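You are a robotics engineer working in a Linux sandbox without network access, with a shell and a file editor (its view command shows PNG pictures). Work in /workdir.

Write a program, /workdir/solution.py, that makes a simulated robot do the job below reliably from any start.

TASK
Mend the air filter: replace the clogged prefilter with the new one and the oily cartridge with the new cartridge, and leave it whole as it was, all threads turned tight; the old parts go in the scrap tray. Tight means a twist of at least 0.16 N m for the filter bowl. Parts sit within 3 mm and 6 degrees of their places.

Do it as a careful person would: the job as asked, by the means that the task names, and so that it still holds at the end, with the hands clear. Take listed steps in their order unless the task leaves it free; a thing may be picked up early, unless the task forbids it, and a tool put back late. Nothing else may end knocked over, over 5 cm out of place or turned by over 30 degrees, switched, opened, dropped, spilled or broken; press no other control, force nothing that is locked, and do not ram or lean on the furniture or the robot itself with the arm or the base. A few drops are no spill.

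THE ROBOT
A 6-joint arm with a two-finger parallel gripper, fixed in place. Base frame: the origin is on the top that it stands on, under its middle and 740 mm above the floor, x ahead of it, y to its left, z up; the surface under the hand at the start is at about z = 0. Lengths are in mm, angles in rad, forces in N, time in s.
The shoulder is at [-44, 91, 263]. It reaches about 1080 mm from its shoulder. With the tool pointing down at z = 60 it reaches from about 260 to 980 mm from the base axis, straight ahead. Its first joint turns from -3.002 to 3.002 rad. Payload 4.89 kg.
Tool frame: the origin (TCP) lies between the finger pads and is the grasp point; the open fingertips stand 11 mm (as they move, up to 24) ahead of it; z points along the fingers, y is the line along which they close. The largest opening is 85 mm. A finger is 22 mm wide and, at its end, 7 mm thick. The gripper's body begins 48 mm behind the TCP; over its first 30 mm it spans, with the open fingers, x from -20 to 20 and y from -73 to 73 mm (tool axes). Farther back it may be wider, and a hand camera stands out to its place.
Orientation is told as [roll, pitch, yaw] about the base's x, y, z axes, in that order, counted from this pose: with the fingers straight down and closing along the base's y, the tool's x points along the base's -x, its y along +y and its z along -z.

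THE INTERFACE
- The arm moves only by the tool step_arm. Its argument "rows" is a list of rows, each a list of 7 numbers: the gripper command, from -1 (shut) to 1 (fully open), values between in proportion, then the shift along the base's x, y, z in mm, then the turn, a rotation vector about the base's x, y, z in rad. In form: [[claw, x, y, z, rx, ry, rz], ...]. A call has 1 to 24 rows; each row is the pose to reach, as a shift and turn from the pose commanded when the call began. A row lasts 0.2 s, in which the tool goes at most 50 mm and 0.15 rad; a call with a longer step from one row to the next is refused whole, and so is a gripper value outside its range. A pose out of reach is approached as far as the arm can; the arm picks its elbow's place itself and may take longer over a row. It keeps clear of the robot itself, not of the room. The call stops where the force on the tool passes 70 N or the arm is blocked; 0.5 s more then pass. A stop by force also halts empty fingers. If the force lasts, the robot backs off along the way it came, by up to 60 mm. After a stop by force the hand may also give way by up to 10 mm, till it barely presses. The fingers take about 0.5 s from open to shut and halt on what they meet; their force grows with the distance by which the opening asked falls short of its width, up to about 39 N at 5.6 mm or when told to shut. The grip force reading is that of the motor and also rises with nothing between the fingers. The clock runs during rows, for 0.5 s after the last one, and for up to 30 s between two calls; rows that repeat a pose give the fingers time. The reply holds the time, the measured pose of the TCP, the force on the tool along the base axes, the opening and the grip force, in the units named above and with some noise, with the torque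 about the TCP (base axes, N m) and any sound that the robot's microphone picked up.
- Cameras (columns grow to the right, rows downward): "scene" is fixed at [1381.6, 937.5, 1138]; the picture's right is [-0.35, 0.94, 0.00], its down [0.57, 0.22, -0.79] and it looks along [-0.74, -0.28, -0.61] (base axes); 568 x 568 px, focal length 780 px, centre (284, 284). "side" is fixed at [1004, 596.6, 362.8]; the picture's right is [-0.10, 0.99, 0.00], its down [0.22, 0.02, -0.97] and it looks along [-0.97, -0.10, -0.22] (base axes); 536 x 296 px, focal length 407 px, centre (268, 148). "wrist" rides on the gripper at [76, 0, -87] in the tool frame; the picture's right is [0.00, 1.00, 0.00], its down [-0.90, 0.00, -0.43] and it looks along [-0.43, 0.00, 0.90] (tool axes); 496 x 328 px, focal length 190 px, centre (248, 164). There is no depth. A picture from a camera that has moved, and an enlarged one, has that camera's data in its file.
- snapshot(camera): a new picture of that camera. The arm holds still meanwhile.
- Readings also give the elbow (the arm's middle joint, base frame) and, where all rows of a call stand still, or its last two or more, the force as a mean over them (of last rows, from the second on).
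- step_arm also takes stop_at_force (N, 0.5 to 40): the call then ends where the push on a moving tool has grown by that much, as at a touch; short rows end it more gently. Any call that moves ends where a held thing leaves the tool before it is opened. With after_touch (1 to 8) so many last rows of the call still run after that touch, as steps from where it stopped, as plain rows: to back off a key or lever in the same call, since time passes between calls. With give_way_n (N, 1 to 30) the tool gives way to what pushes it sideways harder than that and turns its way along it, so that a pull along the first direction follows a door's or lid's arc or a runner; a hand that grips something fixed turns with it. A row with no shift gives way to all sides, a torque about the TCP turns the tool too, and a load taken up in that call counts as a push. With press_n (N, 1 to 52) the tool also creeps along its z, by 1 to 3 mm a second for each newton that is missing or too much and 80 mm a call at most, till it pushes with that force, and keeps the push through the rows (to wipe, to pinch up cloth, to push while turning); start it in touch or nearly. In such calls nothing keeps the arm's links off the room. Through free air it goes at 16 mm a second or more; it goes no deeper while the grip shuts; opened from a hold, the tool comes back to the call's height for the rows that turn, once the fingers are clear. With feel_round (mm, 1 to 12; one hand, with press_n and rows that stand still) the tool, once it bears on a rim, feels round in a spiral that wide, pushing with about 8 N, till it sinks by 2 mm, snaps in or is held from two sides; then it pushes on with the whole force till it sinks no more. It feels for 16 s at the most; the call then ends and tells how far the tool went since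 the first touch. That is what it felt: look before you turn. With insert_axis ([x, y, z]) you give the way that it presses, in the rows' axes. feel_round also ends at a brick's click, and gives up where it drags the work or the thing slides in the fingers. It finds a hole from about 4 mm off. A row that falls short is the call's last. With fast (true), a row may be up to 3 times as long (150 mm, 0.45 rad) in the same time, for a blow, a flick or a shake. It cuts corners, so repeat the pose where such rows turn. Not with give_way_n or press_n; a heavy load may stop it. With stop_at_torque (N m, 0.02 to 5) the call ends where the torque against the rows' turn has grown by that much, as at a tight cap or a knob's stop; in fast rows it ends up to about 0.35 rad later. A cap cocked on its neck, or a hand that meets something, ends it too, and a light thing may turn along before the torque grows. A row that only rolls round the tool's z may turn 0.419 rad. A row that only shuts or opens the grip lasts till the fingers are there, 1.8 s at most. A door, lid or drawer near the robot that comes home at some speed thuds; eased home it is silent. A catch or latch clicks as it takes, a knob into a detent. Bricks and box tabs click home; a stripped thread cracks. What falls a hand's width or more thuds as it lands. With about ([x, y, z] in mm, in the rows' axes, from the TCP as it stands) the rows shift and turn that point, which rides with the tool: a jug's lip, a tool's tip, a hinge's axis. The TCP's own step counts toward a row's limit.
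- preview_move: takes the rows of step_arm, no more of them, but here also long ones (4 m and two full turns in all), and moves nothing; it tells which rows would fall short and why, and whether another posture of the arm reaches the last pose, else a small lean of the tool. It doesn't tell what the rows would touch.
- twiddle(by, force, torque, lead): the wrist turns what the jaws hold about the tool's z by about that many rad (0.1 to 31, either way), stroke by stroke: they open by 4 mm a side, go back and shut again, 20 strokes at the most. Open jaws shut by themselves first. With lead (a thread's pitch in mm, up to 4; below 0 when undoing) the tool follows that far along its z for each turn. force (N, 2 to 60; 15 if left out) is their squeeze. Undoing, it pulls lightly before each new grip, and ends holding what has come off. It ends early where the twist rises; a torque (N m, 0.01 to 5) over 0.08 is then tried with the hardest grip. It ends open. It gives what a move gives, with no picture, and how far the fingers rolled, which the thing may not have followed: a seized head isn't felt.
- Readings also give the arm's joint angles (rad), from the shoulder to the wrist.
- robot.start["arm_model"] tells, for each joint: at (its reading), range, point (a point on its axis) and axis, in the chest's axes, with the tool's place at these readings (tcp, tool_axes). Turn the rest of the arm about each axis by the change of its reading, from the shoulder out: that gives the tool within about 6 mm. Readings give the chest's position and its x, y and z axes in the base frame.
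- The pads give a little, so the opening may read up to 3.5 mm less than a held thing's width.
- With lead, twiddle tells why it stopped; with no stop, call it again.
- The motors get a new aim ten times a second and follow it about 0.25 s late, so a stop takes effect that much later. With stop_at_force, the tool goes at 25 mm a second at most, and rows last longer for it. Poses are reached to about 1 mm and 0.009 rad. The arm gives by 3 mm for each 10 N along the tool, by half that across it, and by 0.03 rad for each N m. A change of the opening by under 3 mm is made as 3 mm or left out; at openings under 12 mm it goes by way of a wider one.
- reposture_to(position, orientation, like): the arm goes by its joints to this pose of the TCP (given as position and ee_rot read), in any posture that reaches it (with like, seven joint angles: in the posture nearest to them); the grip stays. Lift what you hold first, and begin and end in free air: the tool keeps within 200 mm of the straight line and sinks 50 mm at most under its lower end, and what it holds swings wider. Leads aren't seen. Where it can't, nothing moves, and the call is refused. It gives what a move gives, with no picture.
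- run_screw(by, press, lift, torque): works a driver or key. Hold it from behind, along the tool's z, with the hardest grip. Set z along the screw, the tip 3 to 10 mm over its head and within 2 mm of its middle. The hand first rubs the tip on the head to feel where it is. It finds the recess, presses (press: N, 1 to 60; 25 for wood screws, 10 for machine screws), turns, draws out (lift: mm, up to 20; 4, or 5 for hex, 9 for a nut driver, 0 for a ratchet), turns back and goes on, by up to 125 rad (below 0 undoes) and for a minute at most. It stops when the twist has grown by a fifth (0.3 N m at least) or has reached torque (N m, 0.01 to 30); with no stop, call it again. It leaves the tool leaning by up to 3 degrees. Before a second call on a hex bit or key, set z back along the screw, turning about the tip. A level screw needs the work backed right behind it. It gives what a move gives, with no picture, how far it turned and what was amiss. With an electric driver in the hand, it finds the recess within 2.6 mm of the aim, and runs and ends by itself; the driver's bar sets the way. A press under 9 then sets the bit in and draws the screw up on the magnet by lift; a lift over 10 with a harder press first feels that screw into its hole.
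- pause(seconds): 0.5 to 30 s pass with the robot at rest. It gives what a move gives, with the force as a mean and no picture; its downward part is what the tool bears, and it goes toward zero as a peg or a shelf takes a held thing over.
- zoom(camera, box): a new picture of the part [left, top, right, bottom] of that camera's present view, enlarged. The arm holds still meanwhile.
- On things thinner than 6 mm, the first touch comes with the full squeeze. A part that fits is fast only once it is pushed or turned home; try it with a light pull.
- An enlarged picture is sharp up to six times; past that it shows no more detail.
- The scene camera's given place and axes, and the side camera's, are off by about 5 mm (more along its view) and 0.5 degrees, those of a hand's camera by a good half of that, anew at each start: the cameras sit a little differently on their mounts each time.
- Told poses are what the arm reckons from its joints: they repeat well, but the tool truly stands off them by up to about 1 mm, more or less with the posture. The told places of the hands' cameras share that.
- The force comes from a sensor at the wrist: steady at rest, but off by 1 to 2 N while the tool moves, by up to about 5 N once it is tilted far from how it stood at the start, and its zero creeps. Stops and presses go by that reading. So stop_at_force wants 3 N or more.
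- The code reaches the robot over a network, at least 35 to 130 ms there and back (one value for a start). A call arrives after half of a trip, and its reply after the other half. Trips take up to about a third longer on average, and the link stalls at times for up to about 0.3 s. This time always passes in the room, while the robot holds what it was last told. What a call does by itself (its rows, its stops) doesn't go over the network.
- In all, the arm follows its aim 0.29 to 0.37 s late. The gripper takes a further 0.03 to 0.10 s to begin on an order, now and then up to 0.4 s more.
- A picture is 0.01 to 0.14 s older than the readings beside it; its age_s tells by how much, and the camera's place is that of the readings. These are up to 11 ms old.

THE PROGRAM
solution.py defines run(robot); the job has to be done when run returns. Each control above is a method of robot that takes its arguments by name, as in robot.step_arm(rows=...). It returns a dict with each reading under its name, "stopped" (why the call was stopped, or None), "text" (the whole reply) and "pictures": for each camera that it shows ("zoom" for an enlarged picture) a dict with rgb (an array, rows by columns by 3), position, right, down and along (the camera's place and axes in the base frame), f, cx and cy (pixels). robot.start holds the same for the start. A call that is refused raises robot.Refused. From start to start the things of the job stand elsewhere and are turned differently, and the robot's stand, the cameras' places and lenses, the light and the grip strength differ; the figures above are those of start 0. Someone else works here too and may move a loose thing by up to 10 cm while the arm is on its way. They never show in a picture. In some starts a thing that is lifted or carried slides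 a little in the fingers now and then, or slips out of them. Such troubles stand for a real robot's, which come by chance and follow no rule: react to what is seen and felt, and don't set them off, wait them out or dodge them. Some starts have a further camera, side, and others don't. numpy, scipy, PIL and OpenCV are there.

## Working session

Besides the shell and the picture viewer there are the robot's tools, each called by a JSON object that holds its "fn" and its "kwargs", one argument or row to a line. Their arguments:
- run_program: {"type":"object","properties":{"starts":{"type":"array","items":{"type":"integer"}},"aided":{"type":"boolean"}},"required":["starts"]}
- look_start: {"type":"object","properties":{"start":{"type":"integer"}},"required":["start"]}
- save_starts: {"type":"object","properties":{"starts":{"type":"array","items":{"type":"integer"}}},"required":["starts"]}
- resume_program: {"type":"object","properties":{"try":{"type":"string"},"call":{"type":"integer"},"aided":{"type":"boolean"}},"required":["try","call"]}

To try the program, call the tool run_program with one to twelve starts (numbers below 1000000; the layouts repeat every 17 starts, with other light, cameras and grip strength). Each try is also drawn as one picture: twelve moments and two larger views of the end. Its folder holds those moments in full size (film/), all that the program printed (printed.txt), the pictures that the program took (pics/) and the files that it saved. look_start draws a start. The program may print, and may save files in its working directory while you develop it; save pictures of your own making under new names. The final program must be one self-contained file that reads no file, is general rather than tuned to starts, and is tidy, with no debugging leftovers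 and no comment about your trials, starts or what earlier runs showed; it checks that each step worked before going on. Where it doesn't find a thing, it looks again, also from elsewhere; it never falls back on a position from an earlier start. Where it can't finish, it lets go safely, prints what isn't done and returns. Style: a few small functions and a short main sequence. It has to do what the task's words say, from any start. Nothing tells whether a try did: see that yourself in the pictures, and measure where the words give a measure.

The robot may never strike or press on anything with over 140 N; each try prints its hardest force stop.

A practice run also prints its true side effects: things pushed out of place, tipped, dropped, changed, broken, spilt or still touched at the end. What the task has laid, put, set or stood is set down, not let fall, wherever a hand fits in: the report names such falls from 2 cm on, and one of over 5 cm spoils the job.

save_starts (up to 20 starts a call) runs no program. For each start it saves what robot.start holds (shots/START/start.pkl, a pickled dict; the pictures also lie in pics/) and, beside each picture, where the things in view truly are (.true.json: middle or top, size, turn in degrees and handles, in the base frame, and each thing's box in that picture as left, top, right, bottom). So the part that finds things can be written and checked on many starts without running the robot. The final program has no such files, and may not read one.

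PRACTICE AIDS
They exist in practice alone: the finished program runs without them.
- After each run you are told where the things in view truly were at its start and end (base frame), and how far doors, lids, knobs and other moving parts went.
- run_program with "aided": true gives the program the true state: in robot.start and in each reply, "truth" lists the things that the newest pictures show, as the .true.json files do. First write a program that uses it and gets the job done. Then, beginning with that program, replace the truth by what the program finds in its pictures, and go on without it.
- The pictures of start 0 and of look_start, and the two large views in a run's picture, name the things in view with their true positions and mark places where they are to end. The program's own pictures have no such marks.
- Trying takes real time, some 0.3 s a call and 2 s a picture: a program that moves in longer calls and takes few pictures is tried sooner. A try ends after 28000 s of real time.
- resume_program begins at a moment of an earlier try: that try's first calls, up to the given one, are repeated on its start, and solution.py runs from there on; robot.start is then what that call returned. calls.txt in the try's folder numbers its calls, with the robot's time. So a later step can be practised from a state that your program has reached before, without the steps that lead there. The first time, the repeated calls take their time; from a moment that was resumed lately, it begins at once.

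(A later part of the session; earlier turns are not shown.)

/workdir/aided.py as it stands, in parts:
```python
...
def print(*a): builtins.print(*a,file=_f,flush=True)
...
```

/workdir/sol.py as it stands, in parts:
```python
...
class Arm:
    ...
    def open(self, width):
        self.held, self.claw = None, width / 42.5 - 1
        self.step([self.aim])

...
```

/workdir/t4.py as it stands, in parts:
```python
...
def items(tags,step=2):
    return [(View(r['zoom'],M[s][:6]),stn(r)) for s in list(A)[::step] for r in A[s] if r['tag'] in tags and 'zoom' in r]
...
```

{"fn": "run_program", "kwargs": {
  "starts": [57,90,91,92,93,94,95,96,97,98,99,100],
  "aided": true
}}

```text
start 57: the program ran to its end; ended at 1026 s after 584 calls; force stops 0; side effects: none; picture: runs/048_start57/film.png
truly, at the start (base frame, mm): new prefilter middle [165.0, -322.0, 23.0], turned 88.0 degrees; new cartridge middle [354.0, -367.0, 23.0], turned 159.0 degrees; baffle middle [213.0, -458.0, 107.0], turned -90.0 degrees; filter bowl middle [213.0, -458.0, 104.0], turned -90.0 degrees; baffle middle [213.0, -542.0, 107.0], turned -90.0 degrees; filter bowl middle [213.0, -542.0, 104.0], turned -90.0 degrees; clogged prefilter middle [213.0, -458.0, 82.0], turned -90.0 degrees; oily cartridge middle [213.0, -542.0, 82.0], turned -90.0 degrees; f scrap top [323.0, -715.0, 10.0], turned -90.0 degrees; filter head middle [213.0, -500.0, 57.0], turned -90.0 degrees; air filter board middle [258.0, -500.0, 3.0], turned -90.0 degrees; air filter leaflet middle [524.0, -495.0, 133.0], turned -89.0 degrees; scrap tray middle [323.0, -715.0, 20.0], turned -90.0 degrees
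truly, at the end (base frame, mm): new prefilter middle [213.0, -459.0, 82.0], turned -111.0 degrees; new cartridge middle [213.0, -543.0, 82.0], turned -53.0 degrees; baffle middle [213.0, -459.0, 107.0], turned -92.0 degrees; filter bowl middle [213.0, -459.0, 104.0], turned 35.0 degrees; baffle middle [213.0, -543.0, 107.0], turned -90.0 degrees; filter bowl middle [213.0, -543.0, 104.0], turned 2.0 degrees; clogged prefilter middle [320.0, -732.0, 27.0], turned -90.0 degrees; oily cartridge middle [319.0, -688.0, 27.0], turned 103.0 degrees; f scrap top [323.0, -716.0, 10.0], turned -90.0 degrees; filter head middle [213.0, -501.0, 57.0], turned -90.0 degrees; air filter board middle [258.0, -500.0, 3.0], turned -90.0 degrees; scrap tray middle [323.0, -716.0, 20.0], turned -90.0 degrees; air filter leaflet middle [524.0, -495.0, 133.0], turned -89.0 degrees
142 Trying again: the new prefilter slipped out of the fingers.
201 Trying again: the baffle slipped out of the fingers.
calls 584 t 1026.3

start 90: the program ran to its end; ended at 898 s after 519 calls; force stops 0; side effects: none; picture: runs/048_start90/film.png
truly, at the start (base frame, mm): new prefilter middle [127.0, 392.0, 23.0], turned 67.0 degrees; new cartridge middle [-2.0, 525.0, 23.0], turned -34.0 degrees; baffle middle [173.0, 474.0, 107.0], turned 45.0 degrees; filter bowl middle [173.0, 474.0, 104.0], turned 45.0 degrees; baffle middle [233.0, 534.0, 107.0], turned 45.0 degrees; filter bowl middle [233.0, 534.0, 104.0], turned 45.0 degrees; clogged prefilter middle [173.0, 474.0, 82.0], turned 45.0 degrees; oily cartridge middle [233.0, 534.0, 82.0], turned 45.0 degrees; f scrap top [277.0, 734.0, 10.0], turned 45.0 degrees; air filter leaflet middle [-18.0, 719.0, 133.0],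 turned 45.0 degrees; filter head middle [203.0, 504.0, 57.0], turned 45.0 degrees; air filter board middle [171.0, 536.0, 3.0], turned 45.0 degrees; scrap tray middle [277.0, 734.0, 20.0], turned 45.0 degrees
truly, at the end (base frame, mm): new prefilter middle [174.0, 477.0, 82.0], turned 67.0 degrees; new cartridge middle [233.0, 537.0, 82.0], turned 57.0 degrees; baffle middle [174.0, 477.0, 107.0], turned 46.0 degrees; filter bowl middle [174.0, 477.0, 104.0], turned 166.0 degrees; baffle middle [233.0, 536.0, 107.0], turned 57.0 degrees; filter bowl middle [233.0, 536.0, 104.0], turned 136.0 degrees; clogged prefilter middle [260.0, 713.0, 27.0], turned 46.0 degrees; oily cartridge middle [291.0, 745.0, 27.0], turned -135.0 degrees; f scrap top [277.0, 735.0, 10.0], turned 45.0 degrees; filter head middle [204.0, 507.0, 57.0], turned 45.0 degrees; air filter board middle [171.0, 537.0, 3.0], turned 45.0 degrees; scrap tray middle [277.0, 735.0, 20.0], turned 45.0 degrees; air filter leaflet middle [-18.0, 719.0, 133.0], turned 45.0 degrees
calls 519 t 897.7

start 91: the program ran to its end; ended at 945 s after 518 calls; force stops 0; side effects: none; picture: runs/048_start91/film.png
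truly, at the start (base frame, mm): new prefilter middle [165.0, -322.0, 23.0], turned 88.0 degrees; new cartridge middle [354.0, -367.0, 23.0], turned 159.0 degrees; baffle middle [213.0, -458.0, 107.0], turned -90.0 degrees; filter bowl middle [213.0, -458.0, 104.0], turned -90.0 degrees; baffle middle [213.0, -542.0, 107.0], turned -90.0 degrees; filter bowl middle [213.0, -542.0, 104.0], turned -90.0 degrees; clogged prefilter middle [213.0, -458.0, 82.0], turned -90.0 degrees; oily cartridge middle [213.0, -542.0, 82.0], turned -90.0 degrees; f scrap top [323.0, -715.0, 10.0], turned -90.0 degrees; ink middle [138.0, -995.0, 37.0], turned -90.0 degrees
truly, at the end (base frame, mm): new prefilter middle [215.0, -459.0, 82.0], turned 88.0 degrees; new cartridge middle [214.0, -544.0, 82.0], turned -52.0 degrees; baffle middle [215.0, -460.0, 107.0], turned -90.0 degrees; filter bowl middle [215.0, -460.0, 104.0], turned -167.0 degrees; baffle middle [214.0, -544.0, 107.0], turned -87.0 degrees; filter bowl middle [214.0, -544.0, 104.0], turned 3.0 degrees; clogged prefilter middle [321.0, -733.0, 27.0], turned -89.0 degrees; oily cartridge middle [320.0, -691.0, 27.0], turned 98.0 degrees; f scrap top [324.0, -716.0, 10.0], turned -90.0 degrees; filter head middle [214.0, -502.0, 57.0], turned -90.0 degrees; air filter board middle [259.0, -501.0, 3.0], turned -90.0 degrees; scrap tray middle [324.0, -716.0, 20.0], turned -90.0 degrees; air filter leaflet middle [524.0, -494.0, 133.0], turned -89.0 degrees
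calls 518 t 945.1

start 92: the program ran to its end; ended at 890 s after 506 calls; force stops 0; side effects: none; picture: runs/048_start92/film.png
truly, at the start (base frame, mm): new prefilter middle [571.0, -240.0, 23.0], turned 30.0 degrees; new cartridge middle [391.0, -399.0, 23.0], turned -151.0 degrees; baffle middle [392.0, -263.0, 107.0], turned 180.0 degrees; filter bowl middle [392.0, -263.0, 104.0], turned 180.0 degrees; baffle middle [308.0, -263.0, 107.0], turned 180.0 degrees; filter bowl middle [308.0, -263.0, 104.0], turned 180.0 degrees; clogged prefilter middle [392.0, -263.0, 82.0], turned 180.0 degrees; oily cartridge middle [308.0, -263.0, 82.0], turned 180.0 degrees; f scrap top [135.0, -373.0, 10.0], turned 180.0 degrees
truly, at the end (base frame, mm): new prefilter middle [393.0, -264.0, 82.0], turned -114.0 degrees; new cartridge middle [309.0, -263.0, 82.0], turned -95.0 degrees; baffle middle [392.0, -264.0, 107.0], turned 180.0 degrees; filter bowl middle [392.0, -264.0, 104.0], turned -19.0 degrees; baffle middle [308.0, -263.0, 107.0], turned 180.0 degrees; filter bowl middle [308.0, -263.0, 104.0], turned 172.0 degrees; clogged prefilter middle [162.0, -373.0, 27.0], turned -180.0 degrees; oily cartridge middle [118.0, -373.0, 27.0], turned -1.0 degrees; f scrap top [135.0, -374.0, 10.0], turned 180.0 degrees; filter head middle [350.0, -264.0, 57.0], turned 180.0 degrees; air filter board middle [350.0, -309.0, 3.0], turned 180.0 degrees; scrap tray middle [135.0, -374.0, 20.0], turned 180.0 degrees; air filter leaflet middle [340.0, -573.0, 133.0], turned 179.0 degrees
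calls 506 t 889.7

start 93: the program ran to its end; ended at 928 s after 506 calls; force stops 0; side effects: none; picture: runs/048_start93/film.png
truly, at the start (base frame, mm): new prefilter middle [52.0, 423.0, 23.0], turned -140.0 degrees; new cartridge middle [148.0, 585.0, 23.0], turned -172.0 degrees; baffle middle [173.0, 475.0, 107.0], turned 45.0 degrees; filter bowl middle [173.0, 475.0, 104.0], turned 45.0 degrees; baffle middle [233.0, 534.0, 107.0], turned 45.0 degrees; filter bowl middle [233.0, 534.0, 104.0], turned 45.0 degrees; clogged prefilter middle [173.0, 475.0, 82.0], turned 45.0 degrees; oily cartridge middle [233.0, 534.0, 82.0], turned 45.0 degrees; f scrap top [277.0, 734.0, 10.0], turned 45.0 degrees; filter head middle [203.0, 504.0, 57.0], turned 45.0 degrees; air filter board middle [171.0, 536.0, 3.0], turned 45.0 degrees; scrap tray middle [277.0, 734.0, 20.0], turned 45.0 degrees; air filter leaflet middle [-49.0, 695.0, 133.0], turned 42.0 degrees
truly, at the end (base frame, mm): new prefilter middle [173.0, 474.0, 82.0], turned -153.0 degrees; new cartridge middle [233.0, 532.0, 82.0], turned 86.0 degrees; baffle middle [173.0, 474.0, 107.0], turned 44.0 degrees; filter bowl middle [173.0, 474.0, 104.0], turned -52.0 degrees; baffle middle [233.0, 533.0, 107.0], turned 45.0 degrees; filter bowl middle [233.0, 533.0, 104.0], turned 136.0 degrees; clogged prefilter middle [259.0, 713.0, 27.0], turned 45.0 degrees; oily cartridge middle [291.0, 744.0, 27.0], turned -142.0 degrees; f scrap top [277.0, 734.0, 10.0], turned 45.0 degrees; filter head middle [203.0, 503.0, 57.0], turned 44.0 degrees; air filter board middle [171.0, 536.0, 3.0], turned 45.0 degrees; scrap tray middle [277.0, 734.0, 20.0], turned 45.0 degrees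; air filter leaflet middle [-49.0, 695.0, 133.0], turned 42.0 degrees
calls 506 t 928.3

start 94: the program ran to its end; ended at 944 s after 538 calls; force stops 0; side effects: none; picture: runs/048_start94/film.png
truly, at the start (base frame, mm): new prefilter middle [432.0, -309.0, 23.0], turned 4.0 degrees; new cartridge middle [404.0, -403.0, 23.0], turned 149.0 degrees; baffle middle [263.0, -508.0, 107.0], turned -90.0 degrees; filter bowl middle [263.0, -508.0, 104.0], turned -90.0 degrees; baffle middle [263.0, -592.0, 107.0], turned -90.0 degrees; filter bowl middle [263.0, -592.0, 104.0], turned -90.0 degrees; clogged prefilter middle [263.0, -508.0, 82.0], turned -90.0 degrees; oily cartridge middle [263.0, -592.0, 82.0], turned -90.0 degrees; f scrap top [373.0, -765.0, 10.0], turned -90.0 degrees; pad box middle [223.0, -45.0, 14.0], turned -2.0 degrees; polish tin middle [213.0, 35.0, 13.0], turned -90.0 degrees
truly, at the end (base frame, mm): new prefilter middle [265.0, -510.0, 82.0], turned 25.0 degrees; new cartridge middle [264.0, -594.0, 82.0], turned -59.0 degrees; baffle middle [264.0, -509.0, 107.0], turned -73.0 degrees; filter bowl middle [264.0, -509.0, 104.0], turned 43.0 degrees; baffle middle [264.0, -593.0, 107.0], turned -90.0 degrees; filter bowl middle [264.0, -593.0, 104.0], turned 0.0 degrees; clogged prefilter middle [371.0, -782.0, 27.0], turned -89.0 degrees; oily cartridge middle [370.0, -739.0, 27.0], turned 95.0 degrees; f scrap top [374.0, -766.0, 10.0], turned -90.0 degrees; filter head middle [264.0, -551.0, 57.0], turned -90.0 degrees; air filter board middle [309.0, -551.0, 3.0], turned -90.0 degrees; scrap tray middle [374.0, -766.0, 20.0], turned -90.0 degrees; air filter leaflet middle [581.0, -557.0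, 133.0], turned -91.0 degrees
155 Trying again: the baffle is not where it was.
calls 538 t 944.4

start 95: the program ran to its end; ended at 920 s after 539 calls; force stops 0; side effects: none; picture: runs/048_start95/film.png
truly, at the start (base frame, mm): new prefilter middle [576.0, -376.0, 23.0], turned 3.0 degrees; new cartridge middle [500.0, -336.0, 23.0], turned -144.0 degrees; baffle middle [392.0, -213.0, 107.0], turned 180.0 degrees; filter bowl middle [392.0, -213.0, 104.0], turned 180.0 degrees; baffle middle [308.0, -213.0, 107.0], turned 180.0 degrees; filter bowl middle [308.0, -213.0, 104.0], turned 180.0 degrees; clogged prefilter middle [392.0, -213.0, 82.0], turned 180.0 degrees; oily cartridge middle [308.0, -213.0, 82.0], turned 180.0 degrees; f scrap top [135.0, -323.0, 10.0], turned 180.0 degrees; filter head middle [350.0, -213.0, 57.0], turned 180.0 degrees; air filter board middle [350.0, -258.0, 3.0], turned 180.0 degrees
truly, at the end (base frame, mm): new prefilter middle [392.0, -213.0, 82.0], turned -132.0 degrees; new cartridge middle [308.0, -212.0, 82.0], turned -87.0 degrees; baffle middle [392.0, -212.0, 107.0], turned 172.0 degrees; filter bowl middle [392.0, -212.0, 104.0], turned -25.0 degrees; baffle middle [308.0, -212.0, 107.0], turned -161.0 degrees; filter bowl middle [308.0, -212.0, 104.0], turned 160.0 degrees; clogged prefilter middle [162.0, -322.0, 27.0], turned 180.0 degrees; oily cartridge middle [118.0, -322.0, 27.0], turned 0.0 degrees; f scrap top [135.0, -323.0, 10.0], turned 180.0 degrees; filter head middle [350.0, -212.0, 57.0], turned 180.0 degrees; air filter board middle [350.0, -258.0, 3.0], turned 180.0 degrees; scrap tray middle [135.0, -323.0, 20.0], turned 180.0 degrees; air filter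 leaflet middle [322.0, -523.0, 133.0], turned 177.0 degrees
395 Trying again: the baffle is not where it was.
calls 539 t 920.0

start 96: the program ran to its end; ended at 875 s after 515 calls; force stops 0; side effects: none; picture: runs/048_start96/film.png
truly, at the start (base frame, mm): new prefilter middle [432.0, -294.0, 23.0], turned 161.0 degrees; new cartridge middle [430.0, -422.0, 23.0], turned -174.0 degrees; baffle middle [263.0, -508.0, 107.0], turned -90.0 degrees; filter bowl middle [263.0, -508.0, 104.0], turned -90.0 degrees; baffle middle [263.0, -592.0, 107.0], turned -90.0 degrees; filter bowl middle [263.0, -592.0, 104.0], turned -90.0 degrees; clogged prefilter middle [263.0, -508.0, 82.0], turned -90.0 degrees; oily cartridge middle [263.0, -592.0, 82.0], turned -90.0 degrees; f scrap top [373.0, -765.0, 10.0], turned -90.0 degrees; filter head middle [263.0, -550.0, 57.0], turned -90.0 degrees; air filter board middle [308.0, -550.0, 3.0], turned -90.0 degrees
truly, at the end (base frame, mm): new prefilter middle [263.0, -509.0, 82.0], turned -177.0 degrees; new cartridge middle [262.0, -592.0, 82.0], turned -89.0 degrees; baffle middle [263.0, -509.0, 107.0], turned -90.0 degrees; filter bowl middle [263.0, -509.0, 104.0], turned -173.0 degrees; baffle middle [262.0, -593.0, 107.0], turned -89.0 degrees; filter bowl middle [262.0, -593.0, 104.0], turned 2.0 degrees; clogged prefilter middle [370.0, -782.0, 27.0], turned -90.0 degrees; oily cartridge middle [371.0, -739.0, 27.0], turned 95.0 degrees; f scrap top [373.0, -765.0, 10.0], turned -90.0 degrees; filter head middle [263.0, -551.0, 57.0], turned -90.0 degrees; air filter board middle [308.0, -550.0, 3.0], turned -90.0 degrees; scrap tray middle [373.0, -765.0, 20.0], turned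 -90.0 degrees; air filter leaflet middle [575.0, -552.0, 133.0], turned -92.0 degrees
calls 515 t 875.4

start 97: the program ran to its end; ended at 893 s after 528 calls; force stops 0; side effects: none; picture: runs/048_start97/film.png
truly, at the start (base frame, mm): new prefilter middle [98.0, 365.0, 23.0], turned -78.0 degrees; new cartridge middle [33.0, 548.0, 23.0], turned -153.0 degrees; baffle middle [173.0, 475.0, 107.0], turned 45.0 degrees; filter bowl middle [173.0, 475.0, 104.0], turned 45.0 degrees; baffle middle [233.0, 534.0, 107.0], turned 45.0 degrees; filter bowl middle [233.0, 534.0, 104.0], turned 45.0 degrees; clogged prefilter middle [173.0, 475.0, 82.0], turned 45.0 degrees; oily cartridge middle [233.0, 534.0, 82.0], turned 45.0 degrees; f scrap top [277.0, 734.0, 10.0], turned 45.0 degrees; air filter leaflet middle [19.0, 756.0, 133.0], turned 44.0 degrees
truly, at the end (base frame, mm): new prefilter middle [173.0, 473.0, 82.0], turned -112.0 degrees; new cartridge middle [233.0, 532.0, 82.0], turned -40.0 degrees; baffle middle [174.0, 473.0, 107.0], turned -147.0 degrees; filter bowl middle [174.0, 473.0, 104.0], turned -47.0 degrees; baffle middle [233.0, 533.0, 107.0], turned 45.0 degrees; filter bowl middle [233.0, 533.0, 104.0], turned 135.0 degrees; clogged prefilter middle [260.0, 713.0, 27.0], turned 45.0 degrees; oily cartridge middle [290.0, 745.0, 27.0], turned -135.0 degrees; f scrap top [277.0, 734.0, 10.0], turned 45.0 degrees; filter head middle [203.0, 503.0, 57.0], turned 45.0 degrees; air filter board middle [171.0, 536.0, 3.0], turned 45.0 degrees; scrap tray middle [277.0, 734.0, 20.0], turned 45.0 degrees; air filter leaflet middle [19.0, 756.0, 133.0], turned 44.0 degrees
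153 Trying again: the baffle is not where it was.
calls 528 t 892.9

start 98: the program ran to its end; ended at 872 s after 511 calls; force stops 0; side effects: none; picture: runs/048_start98/film.png
truly, at the start (base frame, mm): new prefilter middle [646.0, -272.0, 23.0], turned -40.0 degrees; new cartridge middle [352.0, -354.0, 23.0], turned 69.0 degrees; baffle middle [392.0, -213.0, 107.0], turned 180.0 degrees; filter bowl middle [392.0, -213.0, 104.0], turned 180.0 degrees; baffle middle [308.0, -213.0, 107.0], turned 180.0 degrees; filter bowl middle [308.0, -213.0, 104.0], turned 180.0 degrees; clogged prefilter middle [392.0, -213.0, 82.0], turned 180.0 degrees; oily cartridge middle [308.0, -213.0, 82.0], turned 180.0 degrees; f scrap top [135.0, -323.0, 10.0], turned 180.0 degrees; filter head middle [350.0, -213.0, 57.0], turned 180.0 degrees; air filter board middle [350.0, -258.0, 3.0], turned 180.0 degrees
truly, at the end (base frame, mm): new prefilter middle [393.0, -213.0, 82.0], turned -40.0 degrees; new cartridge middle [309.0, -213.0, 82.0], turned 136.0 degrees; baffle middle [393.0, -213.0, 107.0], turned 178.0 degrees; filter bowl middle [393.0, -213.0, 104.0], turned -26.0 degrees; baffle middle [309.0, -212.0, 107.0], turned 180.0 degrees; filter bowl middle [309.0, -212.0, 104.0], turned 169.0 degrees; clogged prefilter middle [163.0, -321.0, 27.0], turned -180.0 degrees; oily cartridge middle [121.0, -320.0, 27.0], turned 0.0 degrees; f scrap top [136.0, -323.0, 10.0], turned 180.0 degrees; filter head middle [351.0, -213.0, 57.0], turned 180.0 degrees; air filter board middle [351.0, -258.0, 3.0], turned 180.0 degrees; scrap tray middle [136.0, -323.0, 20.0], turned 180.0 degrees; air filter leaflet middle [321.0, -525.0,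 133.0], turned 178.0 degrees
calls 511 t 872.3

start 99: the program ran to its end; ended at 922 s after 521 calls; force stops 0; side effects: none; picture: runs/048_start99/film.png
truly, at the start (base frame, mm): new prefilter middle [106.0, 399.0, 23.0], turned -131.0 degrees; new cartridge middle [122.0, 558.0, 23.0], turned -144.0 degrees; baffle middle [173.0, 474.0, 107.0], turned 45.0 degrees; filter bowl middle [173.0, 474.0, 104.0], turned 45.0 degrees; baffle middle [233.0, 534.0, 107.0], turned 45.0 degrees; filter bowl middle [233.0, 534.0, 104.0], turned 45.0 degrees; clogged prefilter middle [173.0, 474.0, 82.0], turned 45.0 degrees; oily cartridge middle [233.0, 534.0, 82.0], turned 45.0 degrees; f scrap top [277.0, 734.0, 10.0], turned 45.0 degrees; filter head middle [203.0, 504.0, 57.0], turned 45.0 degrees
truly, at the end (base frame, mm): new prefilter middle [174.0, 476.0, 82.0], turned -131.0 degrees; new cartridge middle [233.0, 535.0, 82.0], turned 90.0 degrees; baffle middle [174.0, 476.0, 107.0], turned 45.0 degrees; filter bowl middle [174.0, 476.0, 104.0], turned -48.0 degrees; baffle middle [233.0, 535.0, 107.0], turned 46.0 degrees; filter bowl middle [233.0, 535.0, 104.0], turned 134.0 degrees; clogged prefilter middle [260.0, 714.0, 27.0], turned 45.0 degrees; oily cartridge middle [291.0, 746.0, 27.0], turned -135.0 degrees; f scrap top [277.0, 735.0, 10.0], turned 45.0 degrees; filter head middle [203.0, 506.0, 57.0], turned 45.0 degrees; air filter board middle [171.0, 537.0, 3.0], turned 45.0 degrees; scrap tray middle [277.0, 735.0, 20.0], turned 45.0 degrees; air filter leaflet middle [7.0, 753.0, 133.0], turned 45.0 degrees
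371 Trying again: the new cartridge is not where it was.
calls 521 t 921.8

start 100: the program ran to its end; ended at 874 s after 518 calls; force stops 0; side effects: none; picture: runs/048_start100/film.png
truly, at the start (base frame, mm): new prefilter middle [33.0, 375.0, 23.0], turned 151.0 degrees; new cartridge middle [47.0, 530.0, 23.0], turned 107.0 degrees; baffle middle [173.0, 474.0, 107.0], turned 45.0 degrees; filter bowl middle [173.0, 474.0, 104.0], turned 45.0 degrees; baffle middle [233.0, 534.0, 107.0], turned 45.0 degrees; filter bowl middle [233.0, 534.0, 104.0], turned 45.0 degrees; clogged prefilter middle [173.0, 474.0, 82.0], turned 45.0 degrees; oily cartridge middle [233.0, 534.0, 82.0], turned 45.0 degrees; f scrap top [277.0, 734.0, 10.0], turned 45.0 degrees
truly, at the end (base frame, mm): new prefilter middle [173.0, 475.0, 82.0], turned 111.0 degrees; new cartridge middle [233.0, 534.0, 82.0], turned -72.0 degrees; baffle middle [173.0, 475.0, 107.0], turned 44.0 degrees; filter bowl middle [173.0, 475.0, 104.0], turned 169.0 degrees; baffle middle [233.0, 534.0, 107.0], turned 45.0 degrees; filter bowl middle [233.0, 534.0, 104.0], turned 134.0 degrees; clogged prefilter middle [260.0, 713.0, 27.0], turned 45.0 degrees; oily cartridge middle [292.0, 745.0, 27.0], turned -135.0 degrees; f scrap top [277.0, 734.0, 10.0], turned 45.0 degrees; filter head middle [203.0, 505.0, 57.0], turned 45.0 degrees; air filter board middle [171.0, 536.0, 3.0], turned 45.0 degrees; scrap tray middle [277.0, 734.0, 20.0], turned 45.0 degrees; air filter leaflet middle [52.0, 793.0, 133.0], turned 42.0 degrees
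calls 518 t 873.5
```

```bash
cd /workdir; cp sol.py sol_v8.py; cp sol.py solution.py
cat > /tmp/marg.py <<'E'
import re,glob,sys,collections,numpy as np
for run in sys.argv[1:]:
    by=collections.defaultdict(list); feel=0; tw=[]; snaps=0; n=0
    for f in sorted(glob.glob(f'/workdir/runs/{run}_*/out.txt')):
        last=None; n+=1
        for l in open(f):
            m=re.match(r"\d+ S (\S+) foot .* score (\S+) \('(.*?)', array\(\[(.*?)\]\)",l)
            if m and m[1].endswith(('mount>sight_post','sight_held','take_from_post>sight_post','confirm')):
                e=np.hypot(*[float(x) for x in m[4].split(',')])
                by[m[1].split('>')[0]+'..'+m[1].split('>')[-1]].append((float(m[2]),e))
            feel+='feel_round' in l
            snaps+= 'snap_on>press' in l and 'snap' in l.split(' j ')[-1]
            m=re.match(r"\d+ M \S*screw_on>screw .* T (\S+) w",l)
            if m: last=float(m[1])
            elif last is not None and ' M mount>open' in l: tw.append(last); last=None
    print(run,n,'feel',feel,'snaps heard',snaps,'final twist',min(tw),max(tw),len(tw))
    for k,v in by.items():
        v=np.array(v); ok=v[v[:,1]<5]; print('  ',k,len(v),'score min/p5/med',np.percentile(ok[:,0],[0,5,50]).round(2),'err med/p95/max',np.percentile(ok[:,1],[50,95,100]).round(2))
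E
python /tmp/marg.py 036 048; python -m pyflakes solution.py 2>&1 | head; awk 'length>120' solution.py | wc -l
```

```text
036 12 feel 10 snaps heard 24 final twist 0.24 1.19 24
   put_aside..sight_post 48 score min/p5/med [0.46 0.5  0.54] err med/p95/max [0.62 1.04 1.42]
   scrap..sight_post 24 score min/p5/med [0.54 0.55 0.6 ] err med/p95/max [0.72 1.63 1.94]
   mount..confirm 150 score min/p5/med [0.38 0.45 0.59] err med/p95/max [0.61 1.3  1.66]
   mount..sight_held 146 score min/p5/med [0.28 0.33 0.4 ] err med/p95/max [0.56 1.19 2.03]
   mount..sight_post 72 score min/p5/med [0.41 0.43 0.6 ] err med/p95/max [0.59 1.27 1.97]
048 12 feel 9 snaps heard 24 final twist 0.24 0.31 24
   put_aside..sight_post 48 score min/p5/med [0.5  0.51 0.56] err med/p95/max [0.6  1.16 1.41]
   scrap..sight_post 24 score min/p5/med [0.55 0.57 0.62] err med/p95/max [0.72 1.31 1.4 ]
   mount..confirm 156 score min/p5/med [0.43 0.46 0.59] err med/p95/max [0.65 1.14 1.49]
   mount..sight_held 146 score min/p5/med [0.29 0.32 0.41] err med/p95/max [0.61 1.12 1.28]
   mount..sight_post 72 score min/p5/med [0.48 0.5  0.62] err med/p95/max [0.53 1.07 1.34]
python3.13: No module named pyflakes
0
```

{"fn": "run_program", "kwargs": {
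  "starts": [101,102,103,104,105,106,107,108,109,110,111,112],
  "aided": false
}}

```text
start 101: the program ran to its end; ended at 902 s after 507 calls; force stops 0; side effects: none; picture: runs/049_start101/film.png
truly, at the start (base frame, mm): new prefilter middle [121.0, 392.0, 23.0], turned -29.0 degrees; new cartridge middle [30.0, 406.0, 23.0], turned 128.0 degrees; baffle middle [173.0, 475.0, 107.0], turned 45.0 degrees; filter bowl middle [173.0, 475.0, 104.0], turned 45.0 degrees; baffle middle [233.0, 534.0, 107.0], turned 45.0 degrees; filter bowl middle [233.0, 534.0, 104.0], turned 45.0 degrees; clogged prefilter middle [173.0, 475.0, 82.0], turned 45.0 degrees; oily cartridge middle [233.0, 534.0, 82.0], turned 45.0 degrees; f scrap top [277.0, 734.0, 10.0], turned 45.0 degrees; filter head middle [203.0, 504.0, 57.0], turned 45.0 degrees; air filter board middle [171.0, 536.0, 3.0], turned 45.0 degrees; scrap tray middle [277.0, 734.0, 20.0], turned 45.0 degrees
truly, at the end (base frame, mm): new prefilter middle [176.0, 475.0, 82.0], turned -28.0 degrees; new cartridge middle [235.0, 536.0, 82.0], turned -86.0 degrees; baffle middle [176.0, 476.0, 107.0], turned 45.0 degrees; filter bowl middle [176.0, 476.0, 104.0], turned -46.0 degrees; baffle middle [235.0, 535.0, 107.0], turned 46.0 degrees; filter bowl middle [235.0, 535.0, 104.0], turned 132.0 degrees; clogged prefilter middle [261.0, 713.0, 27.0], turned 45.0 degrees; oily cartridge middle [293.0, 746.0, 27.0], turned -134.0 degrees; f scrap top [278.0, 735.0, 10.0], turned 45.0 degrees; filter head middle [205.0, 505.0, 57.0], turned 45.0 degrees; air filter board middle [172.0, 537.0, 3.0], turned 45.0 degrees; scrap tray middle [278.0, 735.0, 20.0], turned 45.0 degrees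; air filter leaflet middle [-22.0, 718.0, 133.0], turned 42.0 degrees

start 102: the program ran to its end; ended at 902 s after 517 calls; force stops 0; side effects: none; picture: runs/049_start102/film.png
truly, at the start (base frame, mm): new prefilter middle [1.0, 368.0, 23.0], turned -68.0 degrees; new cartridge middle [146.0, 616.0, 23.0], turned -91.0 degrees; baffle middle [173.0, 474.0, 107.0], turned 45.0 degrees; filter bowl middle [173.0, 474.0, 104.0], turned 45.0 degrees; baffle middle [233.0, 534.0, 107.0], turned 45.0 degrees; filter bowl middle [233.0, 534.0, 104.0], turned 45.0 degrees; clogged prefilter middle [173.0, 474.0, 82.0], turned 45.0 degrees; oily cartridge middle [233.0, 534.0, 82.0], turned 45.0 degrees; f scrap top [277.0, 734.0, 10.0], turned 45.0 degrees; filter head middle [203.0, 504.0, 57.0], turned 45.0 degrees; air filter board middle [171.0, 536.0, 3.0], turned 45.0 degrees
truly, at the end (base frame, mm): new prefilter middle [173.0, 475.0, 82.0], turned -103.0 degrees; new cartridge middle [233.0, 535.0, 82.0], turned 66.0 degrees; baffle middle [173.0, 475.0, 107.0], turned 45.0 degrees; filter bowl middle [173.0, 475.0, 104.0], turned -53.0 degrees; baffle middle [233.0, 535.0, 107.0], turned 32.0 degrees; filter bowl middle [233.0, 535.0, 104.0], turned 134.0 degrees; clogged prefilter middle [261.0, 713.0, 27.0], turned 45.0 degrees; oily cartridge middle [292.0, 744.0, 27.0], turned -135.0 degrees; f scrap top [277.0, 734.0, 10.0], turned 45.0 degrees; filter head middle [203.0, 505.0, 57.0], turned 45.0 degrees; air filter board middle [171.0, 536.0, 3.0], turned 45.0 degrees; scrap tray middle [277.0, 734.0, 20.0], turned 45.0 degrees; air filter leaflet middle [-41.0, 712.0, 133.0], turned 45.0 degrees

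start 103: the program ran to its end; ended at 914 s after 505 calls; force stops 0; side effects: none; picture: runs/049_start103/film.png
truly, at the start (base frame, mm): new prefilter middle [93.0, 412.0, 23.0], turned 158.0 degrees; new cartridge middle [53.0, 435.0, 23.0], turned -126.0 degrees; baffle middle [173.0, 474.0, 107.0], turned 45.0 degrees; filter bowl middle [173.0, 474.0, 104.0], turned 45.0 degrees; baffle middle [233.0, 534.0, 107.0], turned 45.0 degrees; filter bowl middle [233.0, 534.0, 104.0], turned 45.0 degrees; clogged prefilter middle [173.0, 474.0, 82.0], turned 45.0 degrees; oily cartridge middle [233.0, 534.0, 82.0], turned 45.0 degrees; f scrap top [277.0, 734.0, 10.0], turned 45.0 degrees; filter head middle [203.0, 504.0, 57.0], turned 45.0 degrees; air filter board middle [171.0, 536.0, 3.0], turned 45.0 degrees; air filter leaflet middle [-75.0, 660.0, 133.0], turned 47.0 degrees; scrap tray middle [277.0, 734.0, 20.0], turned 45.0 degrees
truly, at the end (base frame, mm): new prefilter middle [172.0, 474.0, 82.0], turned -168.0 degrees; new cartridge middle [232.0, 533.0, 82.0], turned 42.0 degrees; baffle middle [173.0, 474.0, 107.0], turned 53.0 degrees; filter bowl middle [173.0, 474.0, 104.0], turned -48.0 degrees; baffle middle [232.0, 533.0, 107.0], turned 44.0 degrees; filter bowl middle [232.0, 533.0, 104.0], turned 129.0 degrees; clogged prefilter middle [260.0, 713.0, 27.0], turned 45.0 degrees; oily cartridge middle [291.0, 743.0, 27.0], turned -135.0 degrees; f scrap top [277.0, 734.0, 10.0], turned 45.0 degrees; filter head middle [202.0, 504.0, 57.0], turned 45.0 degrees; air filter board middle [171.0, 536.0, 3.0], turned 45.0 degrees; scrap tray middle [277.0, 734.0, 20.0], turned 45.0 degrees; air filter leaflet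 middle [-75.0, 660.0, 133.0], turned 47.0 degrees

start 104: the program ran to its end; ended at 885 s after 530 calls; force stops 0; side effects: none; picture: runs/049_start104/film.png
truly, at the start (base frame, mm): new prefilter middle [443.0, -296.0, 23.0], turned 140.0 degrees; new cartridge middle [381.0, -477.0, 23.0], turned 18.0 degrees; baffle middle [263.0, -508.0, 107.0], turned -90.0 degrees; filter bowl middle [263.0, -508.0, 104.0], turned -90.0 degrees; baffle middle [263.0, -592.0, 107.0], turned -90.0 degrees; filter bowl middle [263.0, -592.0, 104.0], turned -90.0 degrees; clogged prefilter middle [263.0, -508.0, 82.0], turned -90.0 degrees; oily cartridge middle [263.0, -592.0, 82.0], turned -90.0 degrees; f scrap top [373.0, -765.0, 10.0], turned -90.0 degrees
truly, at the end (base frame, mm): new prefilter middle [262.0, -508.0, 82.0], turned 158.0 degrees; new cartridge middle [262.0, -592.0, 82.0], turned 165.0 degrees; baffle middle [262.0, -508.0, 107.0], turned -83.0 degrees; filter bowl middle [262.0, -508.0, 104.0], turned -175.0 degrees; baffle middle [262.0, -592.0, 107.0], turned -69.0 degrees; filter bowl middle [262.0, -592.0, 104.0], turned 1.0 degrees; clogged prefilter middle [371.0, -782.0, 27.0], turned -90.0 degrees; oily cartridge middle [371.0, -739.0, 27.0], turned 101.0 degrees; f scrap top [373.0, -765.0, 10.0], turned -90.0 degrees; filter head middle [262.0, -550.0, 57.0], turned -90.0 degrees; air filter board middle [308.0, -550.0, 3.0], turned -90.0 degrees; scrap tray middle [373.0, -765.0, 20.0], turned -90.0 degrees; air filter leaflet middle [569.0, -551.0, 133.0], turned -90.0 degrees
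Trying again: the arm cannot reach that far.

start 105: the program ran to its end; ended at 917 s after 543 calls; force stops 0; side effects: none; picture: runs/049_start105/film.png
truly, at the start (base frame, mm): new prefilter middle [84.0, 364.0, 23.0], turned 95.0 degrees; new cartridge middle [16.0, 532.0, 23.0], turned 174.0 degrees; baffle middle [173.0, 475.0, 107.0], turned 45.0 degrees; filter bowl middle [173.0, 475.0, 104.0], turned 45.0 degrees; baffle middle [233.0, 534.0, 107.0], turned 45.0 degrees; filter bowl middle [233.0, 534.0, 104.0], turned 45.0 degrees; clogged prefilter middle [173.0, 475.0, 82.0], turned 45.0 degrees; oily cartridge middle [233.0, 534.0, 82.0], turned 45.0 degrees; f scrap top [277.0, 734.0, 10.0], turned 45.0 degrees; filter head middle [203.0, 504.0, 57.0], turned 45.0 degrees; air filter board middle [171.0, 536.0, 3.0], turned 45.0 degrees; scrap tray middle [277.0, 734.0, 20.0], turned 45.0 degrees
truly, at the end (base frame, mm): new prefilter middle [175.0, 475.0, 82.0], turned 62.0 degrees; new cartridge middle [234.0, 535.0, 82.0], turned -23.0 degrees; baffle middle [175.0, 475.0, 107.0], turned 58.0 degrees; filter bowl middle [175.0, 475.0, 104.0], turned 163.0 degrees; baffle middle [234.0, 535.0, 107.0], turned 56.0 degrees; filter bowl middle [234.0, 535.0, 104.0], turned 135.0 degrees; clogged prefilter middle [261.0, 713.0, 27.0], turned 35.0 degrees; oily cartridge middle [292.0, 745.0, 27.0], turned -147.0 degrees; f scrap top [278.0, 735.0, 10.0], turned 45.0 degrees; filter head middle [204.0, 505.0, 57.0], turned 45.0 degrees; air filter board middle [172.0, 536.0, 3.0], turned 45.0 degrees; scrap tray middle [278.0, 735.0, 20.0], turned 45.0 degrees; air filter leaflet middle [-3.0, 737.0, 133.0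], turned 43.0 degrees
Trying again: the baffle slipped out of the fingers.

start 106: the program ran to its end; ended at 941 s after 530 calls; force stops 0; side effects: none; picture: runs/049_start106/film.png
truly, at the start (base frame, mm): new prefilter middle [64.0, 355.0, 23.0], turned 68.0 degrees; new cartridge middle [-74.0, 477.0, 23.0], turned 148.0 degrees; baffle middle [173.0, 475.0, 107.0], turned 45.0 degrees; filter bowl middle [173.0, 475.0, 104.0], turned 45.0 degrees; baffle middle [233.0, 534.0, 107.0], turned 45.0 degrees; filter bowl middle [233.0, 534.0, 104.0], turned 45.0 degrees; clogged prefilter middle [173.0, 475.0, 82.0], turned 45.0 degrees; oily cartridge middle [233.0, 534.0, 82.0], turned 45.0 degrees; f scrap top [277.0, 734.0, 10.0], turned 45.0 degrees; air filter leaflet middle [-1.0, 751.0, 133.0], turned 45.0 degrees; filter head middle [203.0, 504.0, 57.0], turned 45.0 degrees; air filter board middle [171.0, 536.0, 3.0], turned 45.0 degrees
truly, at the end (base frame, mm): new prefilter middle [174.0, 478.0, 82.0], turned 27.0 degrees; new cartridge middle [233.0, 537.0, 82.0], turned -9.0 degrees; baffle middle [174.0, 477.0, 107.0], turned 45.0 degrees; filter bowl middle [174.0, 477.0, 104.0], turned -48.0 degrees; baffle middle [233.0, 537.0, 107.0], turned 46.0 degrees; filter bowl middle [233.0, 537.0, 104.0], turned -23.0 degrees; clogged prefilter middle [259.0, 714.0, 27.0], turned 45.0 degrees; oily cartridge middle [292.0, 746.0, 27.0], turned -127.0 degrees; f scrap top [277.0, 735.0, 10.0], turned 45.0 degrees; filter head middle [204.0, 507.0, 57.0], turned 45.0 degrees; air filter board middle [171.0, 537.0, 3.0], turned 45.0 degrees; scrap tray middle [277.0, 735.0, 20.0], turned 45.0 degrees; air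 filter leaflet middle [-1.0, 751.0, 133.0], turned 45.0 degrees

start 107: the program ran to its end; ended at 910 s after 511 calls; force stops 0; side effects: none; picture: runs/049_start107/film.png
truly, at the start (base frame, mm): new prefilter middle [127.0, 392.0, 23.0], turned 67.0 degrees; new cartridge middle [-2.0, 525.0, 23.0], turned -34.0 degrees; baffle middle [173.0, 474.0, 107.0], turned 45.0 degrees; filter bowl middle [173.0, 474.0, 104.0], turned 45.0 degrees; baffle middle [233.0, 534.0, 107.0], turned 45.0 degrees; filter bowl middle [233.0, 534.0, 104.0], turned 45.0 degrees; clogged prefilter middle [173.0, 474.0, 82.0], turned 45.0 degrees; oily cartridge middle [233.0, 534.0, 82.0], turned 45.0 degrees; f scrap top [277.0, 734.0, 10.0], turned 45.0 degrees; filter head middle [203.0, 504.0, 57.0], turned 45.0 degrees; air filter board middle [171.0, 536.0, 3.0], turned 45.0 degrees
truly, at the end (base frame, mm): new prefilter middle [175.0, 475.0, 82.0], turned 67.0 degrees; new cartridge middle [235.0, 535.0, 82.0], turned 57.0 degrees; baffle middle [175.0, 476.0, 107.0], turned 45.0 degrees; filter bowl middle [175.0, 476.0, 104.0], turned -48.0 degrees; baffle middle [234.0, 535.0, 107.0], turned 45.0 degrees; filter bowl middle [234.0, 535.0, 104.0], turned 134.0 degrees; clogged prefilter middle [261.0, 714.0, 27.0], turned 45.0 degrees; oily cartridge middle [292.0, 746.0, 27.0], turned -136.0 degrees; f scrap top [278.0, 735.0, 10.0], turned 45.0 degrees; filter head middle [205.0, 505.0, 57.0], turned 45.0 degrees; air filter board middle [172.0, 537.0, 3.0], turned 45.0 degrees; scrap tray middle [278.0, 735.0, 20.0], turned 45.0 degrees; air filter leaflet middle [-18.0, 719.0, 133.0], turned 45.0 degrees

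start 108: the program ran to its end; ended at 899 s after 518 calls; force stops 0; side effects: none; picture: runs/049_start108/film.png
truly, at the start (base frame, mm): new prefilter middle [165.0, -322.0, 23.0], turned 88.0 degrees; new cartridge middle [354.0, -367.0, 23.0], turned 159.0 degrees; baffle middle [213.0, -458.0, 107.0], turned -90.0 degrees; filter bowl middle [213.0, -458.0, 104.0], turned -90.0 degrees; baffle middle [213.0, -542.0, 107.0], turned -90.0 degrees; filter bowl middle [213.0, -542.0, 104.0], turned -90.0 degrees; clogged prefilter middle [213.0, -458.0, 82.0], turned -90.0 degrees; oily cartridge middle [213.0, -542.0, 82.0], turned -90.0 degrees; f scrap top [323.0, -715.0, 10.0], turned -90.0 degrees; filter head middle [213.0, -500.0, 57.0], turned -90.0 degrees; air filter board middle [258.0, -500.0, 3.0], turned -90.0 degrees; scrap tray middle [323.0, -715.0, 20.0], turned -90.0 degrees; ink middle [138.0, -995.0, 37.0], turned -90.0 degrees
truly, at the end (base frame, mm): new prefilter middle [214.0, -456.0, 82.0], turned 88.0 degrees; new cartridge middle [214.0, -540.0, 82.0], turned -53.0 degrees; baffle middle [214.0, -456.0, 107.0], turned -90.0 degrees; filter bowl middle [214.0, -456.0, 104.0], turned -164.0 degrees; baffle middle [214.0, -540.0, 107.0], turned -75.0 degrees; filter bowl middle [214.0, -540.0, 104.0], turned 5.0 degrees; clogged prefilter middle [322.0, -731.0, 27.0], turned -90.0 degrees; oily cartridge middle [321.0, -686.0, 27.0], turned 105.0 degrees; f scrap top [324.0, -715.0, 10.0], turned -90.0 degrees; filter head middle [214.0, -498.0, 57.0], turned -90.0 degrees; air filter board middle [259.0, -500.0, 3.0], turned -90.0 degrees; scrap tray middle [324.0, -715.0, 20.0], turned -90.0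 degrees; air filter leaflet middle [524.0, -494.0, 133.0], turned -89.0 degrees

start 109: the program ran to its end; ended at 948 s after 521 calls; force stops 0; side effects: none; picture: runs/049_start109/film.png
truly, at the start (base frame, mm): new prefilter middle [571.0, -240.0, 23.0], turned 30.0 degrees; new cartridge middle [391.0, -399.0, 23.0], turned -151.0 degrees; baffle middle [392.0, -263.0, 107.0], turned 180.0 degrees; filter bowl middle [392.0, -263.0, 104.0], turned 180.0 degrees; baffle middle [308.0, -263.0, 107.0], turned 180.0 degrees; filter bowl middle [308.0, -263.0, 104.0], turned 180.0 degrees; clogged prefilter middle [392.0, -263.0, 82.0], turned 180.0 degrees; oily cartridge middle [308.0, -263.0, 82.0], turned 180.0 degrees; f scrap top [135.0, -373.0, 10.0], turned 180.0 degrees; pad box middle [855.0, -223.0, 14.0], turned -92.0 degrees
truly, at the end (base frame, mm): new prefilter middle [392.0, -263.0, 82.0], turned -113.0 degrees; new cartridge middle [307.0, -263.0, 82.0], turned -94.0 degrees; baffle middle [392.0, -263.0, 107.0], turned 179.0 degrees; filter bowl middle [392.0, -263.0, 104.0], turned -18.0 degrees; baffle middle [308.0, -263.0, 107.0], turned 180.0 degrees; filter bowl middle [308.0, -263.0, 104.0], turned 173.0 degrees; clogged prefilter middle [161.0, -373.0, 27.0], turned -180.0 degrees; oily cartridge middle [118.0, -373.0, 27.0], turned 0.0 degrees; f scrap top [135.0, -373.0, 10.0], turned 180.0 degrees; filter head middle [350.0, -263.0, 57.0], turned 179.0 degrees; air filter board middle [350.0, -309.0, 3.0], turned 180.0 degrees; scrap tray middle [135.0, -373.0, 20.0], turned 180.0 degrees; air filter leaflet middle [340.0, -573.0, 133.0], turned 179.0 degrees
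Trying again: the new prefilter is not where it was.

start 110: the program ran to its end; ended at 900 s after 523 calls; force stops 0; side effects: none; picture: runs/049_start110/film.png
truly, at the start (base frame, mm): new prefilter middle [52.0, 423.0, 23.0], turned -140.0 degrees; new cartridge middle [148.0, 585.0, 23.0], turned -172.0 degrees; baffle middle [173.0, 474.0, 107.0], turned 45.0 degrees; filter bowl middle [173.0, 474.0, 104.0], turned 45.0 degrees; baffle middle [233.0, 534.0, 107.0], turned 45.0 degrees; filter bowl middle [233.0, 534.0, 104.0], turned 45.0 degrees; clogged prefilter middle [173.0, 474.0, 82.0], turned 45.0 degrees; oily cartridge middle [233.0, 534.0, 82.0], turned 45.0 degrees; f scrap top [277.0, 734.0, 10.0], turned 45.0 degrees; filter head middle [203.0, 504.0, 57.0], turned 45.0 degrees; air filter board middle [171.0, 536.0, 3.0], turned 45.0 degrees; scrap tray middle [277.0, 734.0, 20.0], turned 45.0 degrees; air filter leaflet middle [-49.0, 695.0, 133.0], turned 42.0 degrees
truly, at the end (base frame, mm): new prefilter middle [173.0, 474.0, 82.0], turned -162.0 degrees; new cartridge middle [233.0, 533.0, 82.0], turned 75.0 degrees; baffle middle [173.0, 474.0, 107.0], turned 45.0 degrees; filter bowl middle [173.0, 474.0, 104.0], turned -51.0 degrees; baffle middle [233.0, 533.0, 107.0], turned 44.0 degrees; filter bowl middle [233.0, 533.0, 104.0], turned 136.0 degrees; clogged prefilter middle [261.0, 714.0, 27.0], turned 45.0 degrees; oily cartridge middle [291.0, 744.0, 27.0], turned -135.0 degrees; f scrap top [277.0, 734.0, 10.0], turned 45.0 degrees; filter head middle [203.0, 504.0, 57.0], turned 45.0 degrees; air filter board middle [171.0, 536.0, 3.0], turned 45.0 degrees; scrap tray middle [277.0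, 734.0, 20.0], turned 45.0 degrees; air filter leaflet middle [-49.0, 695.0, 133.0], turned 42.0 degrees
Trying again: the new cartridge is not where it was.

start 111: the program ran to its end; ended at 892 s after 519 calls; force stops 0; side effects: none; picture: runs/049_start111/film.png
truly, at the start (base frame, mm): new prefilter middle [432.0, -309.0, 23.0], turned 4.0 degrees; new cartridge middle [404.0, -403.0, 23.0], turned 149.0 degrees; baffle middle [263.0, -508.0, 107.0], turned -90.0 degrees; filter bowl middle [263.0, -508.0, 104.0], turned -90.0 degrees; baffle middle [263.0, -592.0, 107.0], turned -90.0 degrees; filter bowl middle [263.0, -592.0, 104.0], turned -90.0 degrees; clogged prefilter middle [263.0, -508.0, 82.0], turned -90.0 degrees; oily cartridge middle [263.0, -592.0, 82.0], turned -90.0 degrees; f scrap top [373.0, -765.0, 10.0], turned -90.0 degrees
truly, at the end (base frame, mm): new prefilter middle [264.0, -508.0, 82.0], turned 25.0 degrees; new cartridge middle [263.0, -592.0, 82.0], turned -58.0 degrees; baffle middle [263.0, -508.0, 107.0], turned -80.0 degrees; filter bowl middle [263.0, -508.0, 104.0], turned -175.0 degrees; baffle middle [263.0, -592.0, 107.0], turned -89.0 degrees; filter bowl middle [263.0, -592.0, 104.0], turned 3.0 degrees; clogged prefilter middle [368.0, -781.0, 27.0], turned -89.0 degrees; oily cartridge middle [368.0, -737.0, 27.0], turned 94.0 degrees; f scrap top [373.0, -765.0, 10.0], turned -90.0 degrees; filter head middle [263.0, -550.0, 57.0], turned -90.0 degrees; air filter board middle [308.0, -550.0, 3.0], turned -90.0 degrees; scrap tray middle [373.0, -765.0, 20.0], turned -90.0 degrees; air filter leaflet middle [581.0, -557.0, 133.0], turned -91.0 degrees

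start 112: the program ran to its end; ended at 942 s after 527 calls; force stops 0; side effects: none; picture: runs/049_start112/film.png
truly, at the start (base frame, mm): new prefilter middle [576.0, -376.0, 23.0], turned 3.0 degrees; new cartridge middle [500.0, -336.0, 23.0], turned -144.0 degrees; baffle middle [392.0, -213.0, 107.0], turned 180.0 degrees; filter bowl middle [392.0, -213.0, 104.0], turned 180.0 degrees; baffle middle [308.0, -213.0, 107.0], turned 180.0 degrees; filter bowl middle [308.0, -213.0, 104.0], turned 180.0 degrees; clogged prefilter middle [392.0, -213.0, 82.0], turned 180.0 degrees; oily cartridge middle [308.0, -213.0, 82.0], turned 180.0 degrees; f scrap top [135.0, -323.0, 10.0], turned 180.0 degrees; air filter leaflet middle [322.0, -523.0, 133.0], turned 177.0 degrees; scrap tray middle [135.0, -323.0, 20.0], turned 180.0 degrees
truly, at the end (base frame, mm): new prefilter middle [393.0, -214.0, 82.0], turned -132.0 degrees; new cartridge middle [309.0, -214.0, 82.0], turned -87.0 degrees; baffle middle [393.0, -215.0, 107.0], turned -158.0 degrees; filter bowl middle [393.0, -215.0, 104.0], turned -52.0 degrees; baffle middle [309.0, -214.0, 107.0], turned 179.0 degrees; filter bowl middle [309.0, -214.0, 104.0], turned 169.0 degrees; clogged prefilter middle [162.0, -323.0, 27.0], turned -180.0 degrees; oily cartridge middle [119.0, -323.0, 27.0], turned -1.0 degrees; filter head middle [351.0, -214.0, 57.0], turned 179.0 degrees; air filter board middle [350.0, -259.0, 3.0], turned 180.0 degrees; scrap tray middle [135.0, -324.0, 20.0], turned 180.0 degrees; air filter leaflet middle [322.0, -523.0, 133.0], turned 177.0 degrees
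Trying again: the baffle is not where it was.
```

```bash
cd /workdir; cmp solution.py sol_v8.py && cmp solution.py runs/049_start104/solution.py && echo same; grep -nE "truth|pickle|\bopen\(['\"]|imwrite|\.save\(|start ?[0-9]|print\(" solution.py; head -3 runs/049_start104/calls.txt | cut -c1-200; grep -n -i -E "reach|short" runs/049_start104/calls.txt | grep -v -i "preview" | head -5 | cut -c1-250; python - <<'E'
import ast,re
s=open('/workdir/solution.py').read(); t=ast.parse(s)
names=[n.name for n in ast.walk(t) if isinstance(n,(ast.FunctionDef,ast.ClassDef))]+[x.id for n in t.body if isinstance(n,ast.Assign) for g in n.targets for x in ast.walk(g) if isinstance(x,ast.Name)]+[a.asname or a.name for n in t.body if isinstance(n,(ast.Import,ast.ImportFrom)) for a in n.names]
print('unused:',[n for n in names if len(re.findall(r'\b'+re.escape(n)+r'\b',s))<2], 'lines',s.count('\n'))
E
```

```text
same
1095:            print(f"Trying again: {setback}.")
1110:        print(f"The hand could not be cleared: {problem}.")
1129:        print(f"Stopped, because {problem}. Not done: {', '.join(to_do)}.")
1 0.1 s snapshot
2 0.2 s preview_move
3 1.1 s step_arm
unused: ['run'] lines 1129
```

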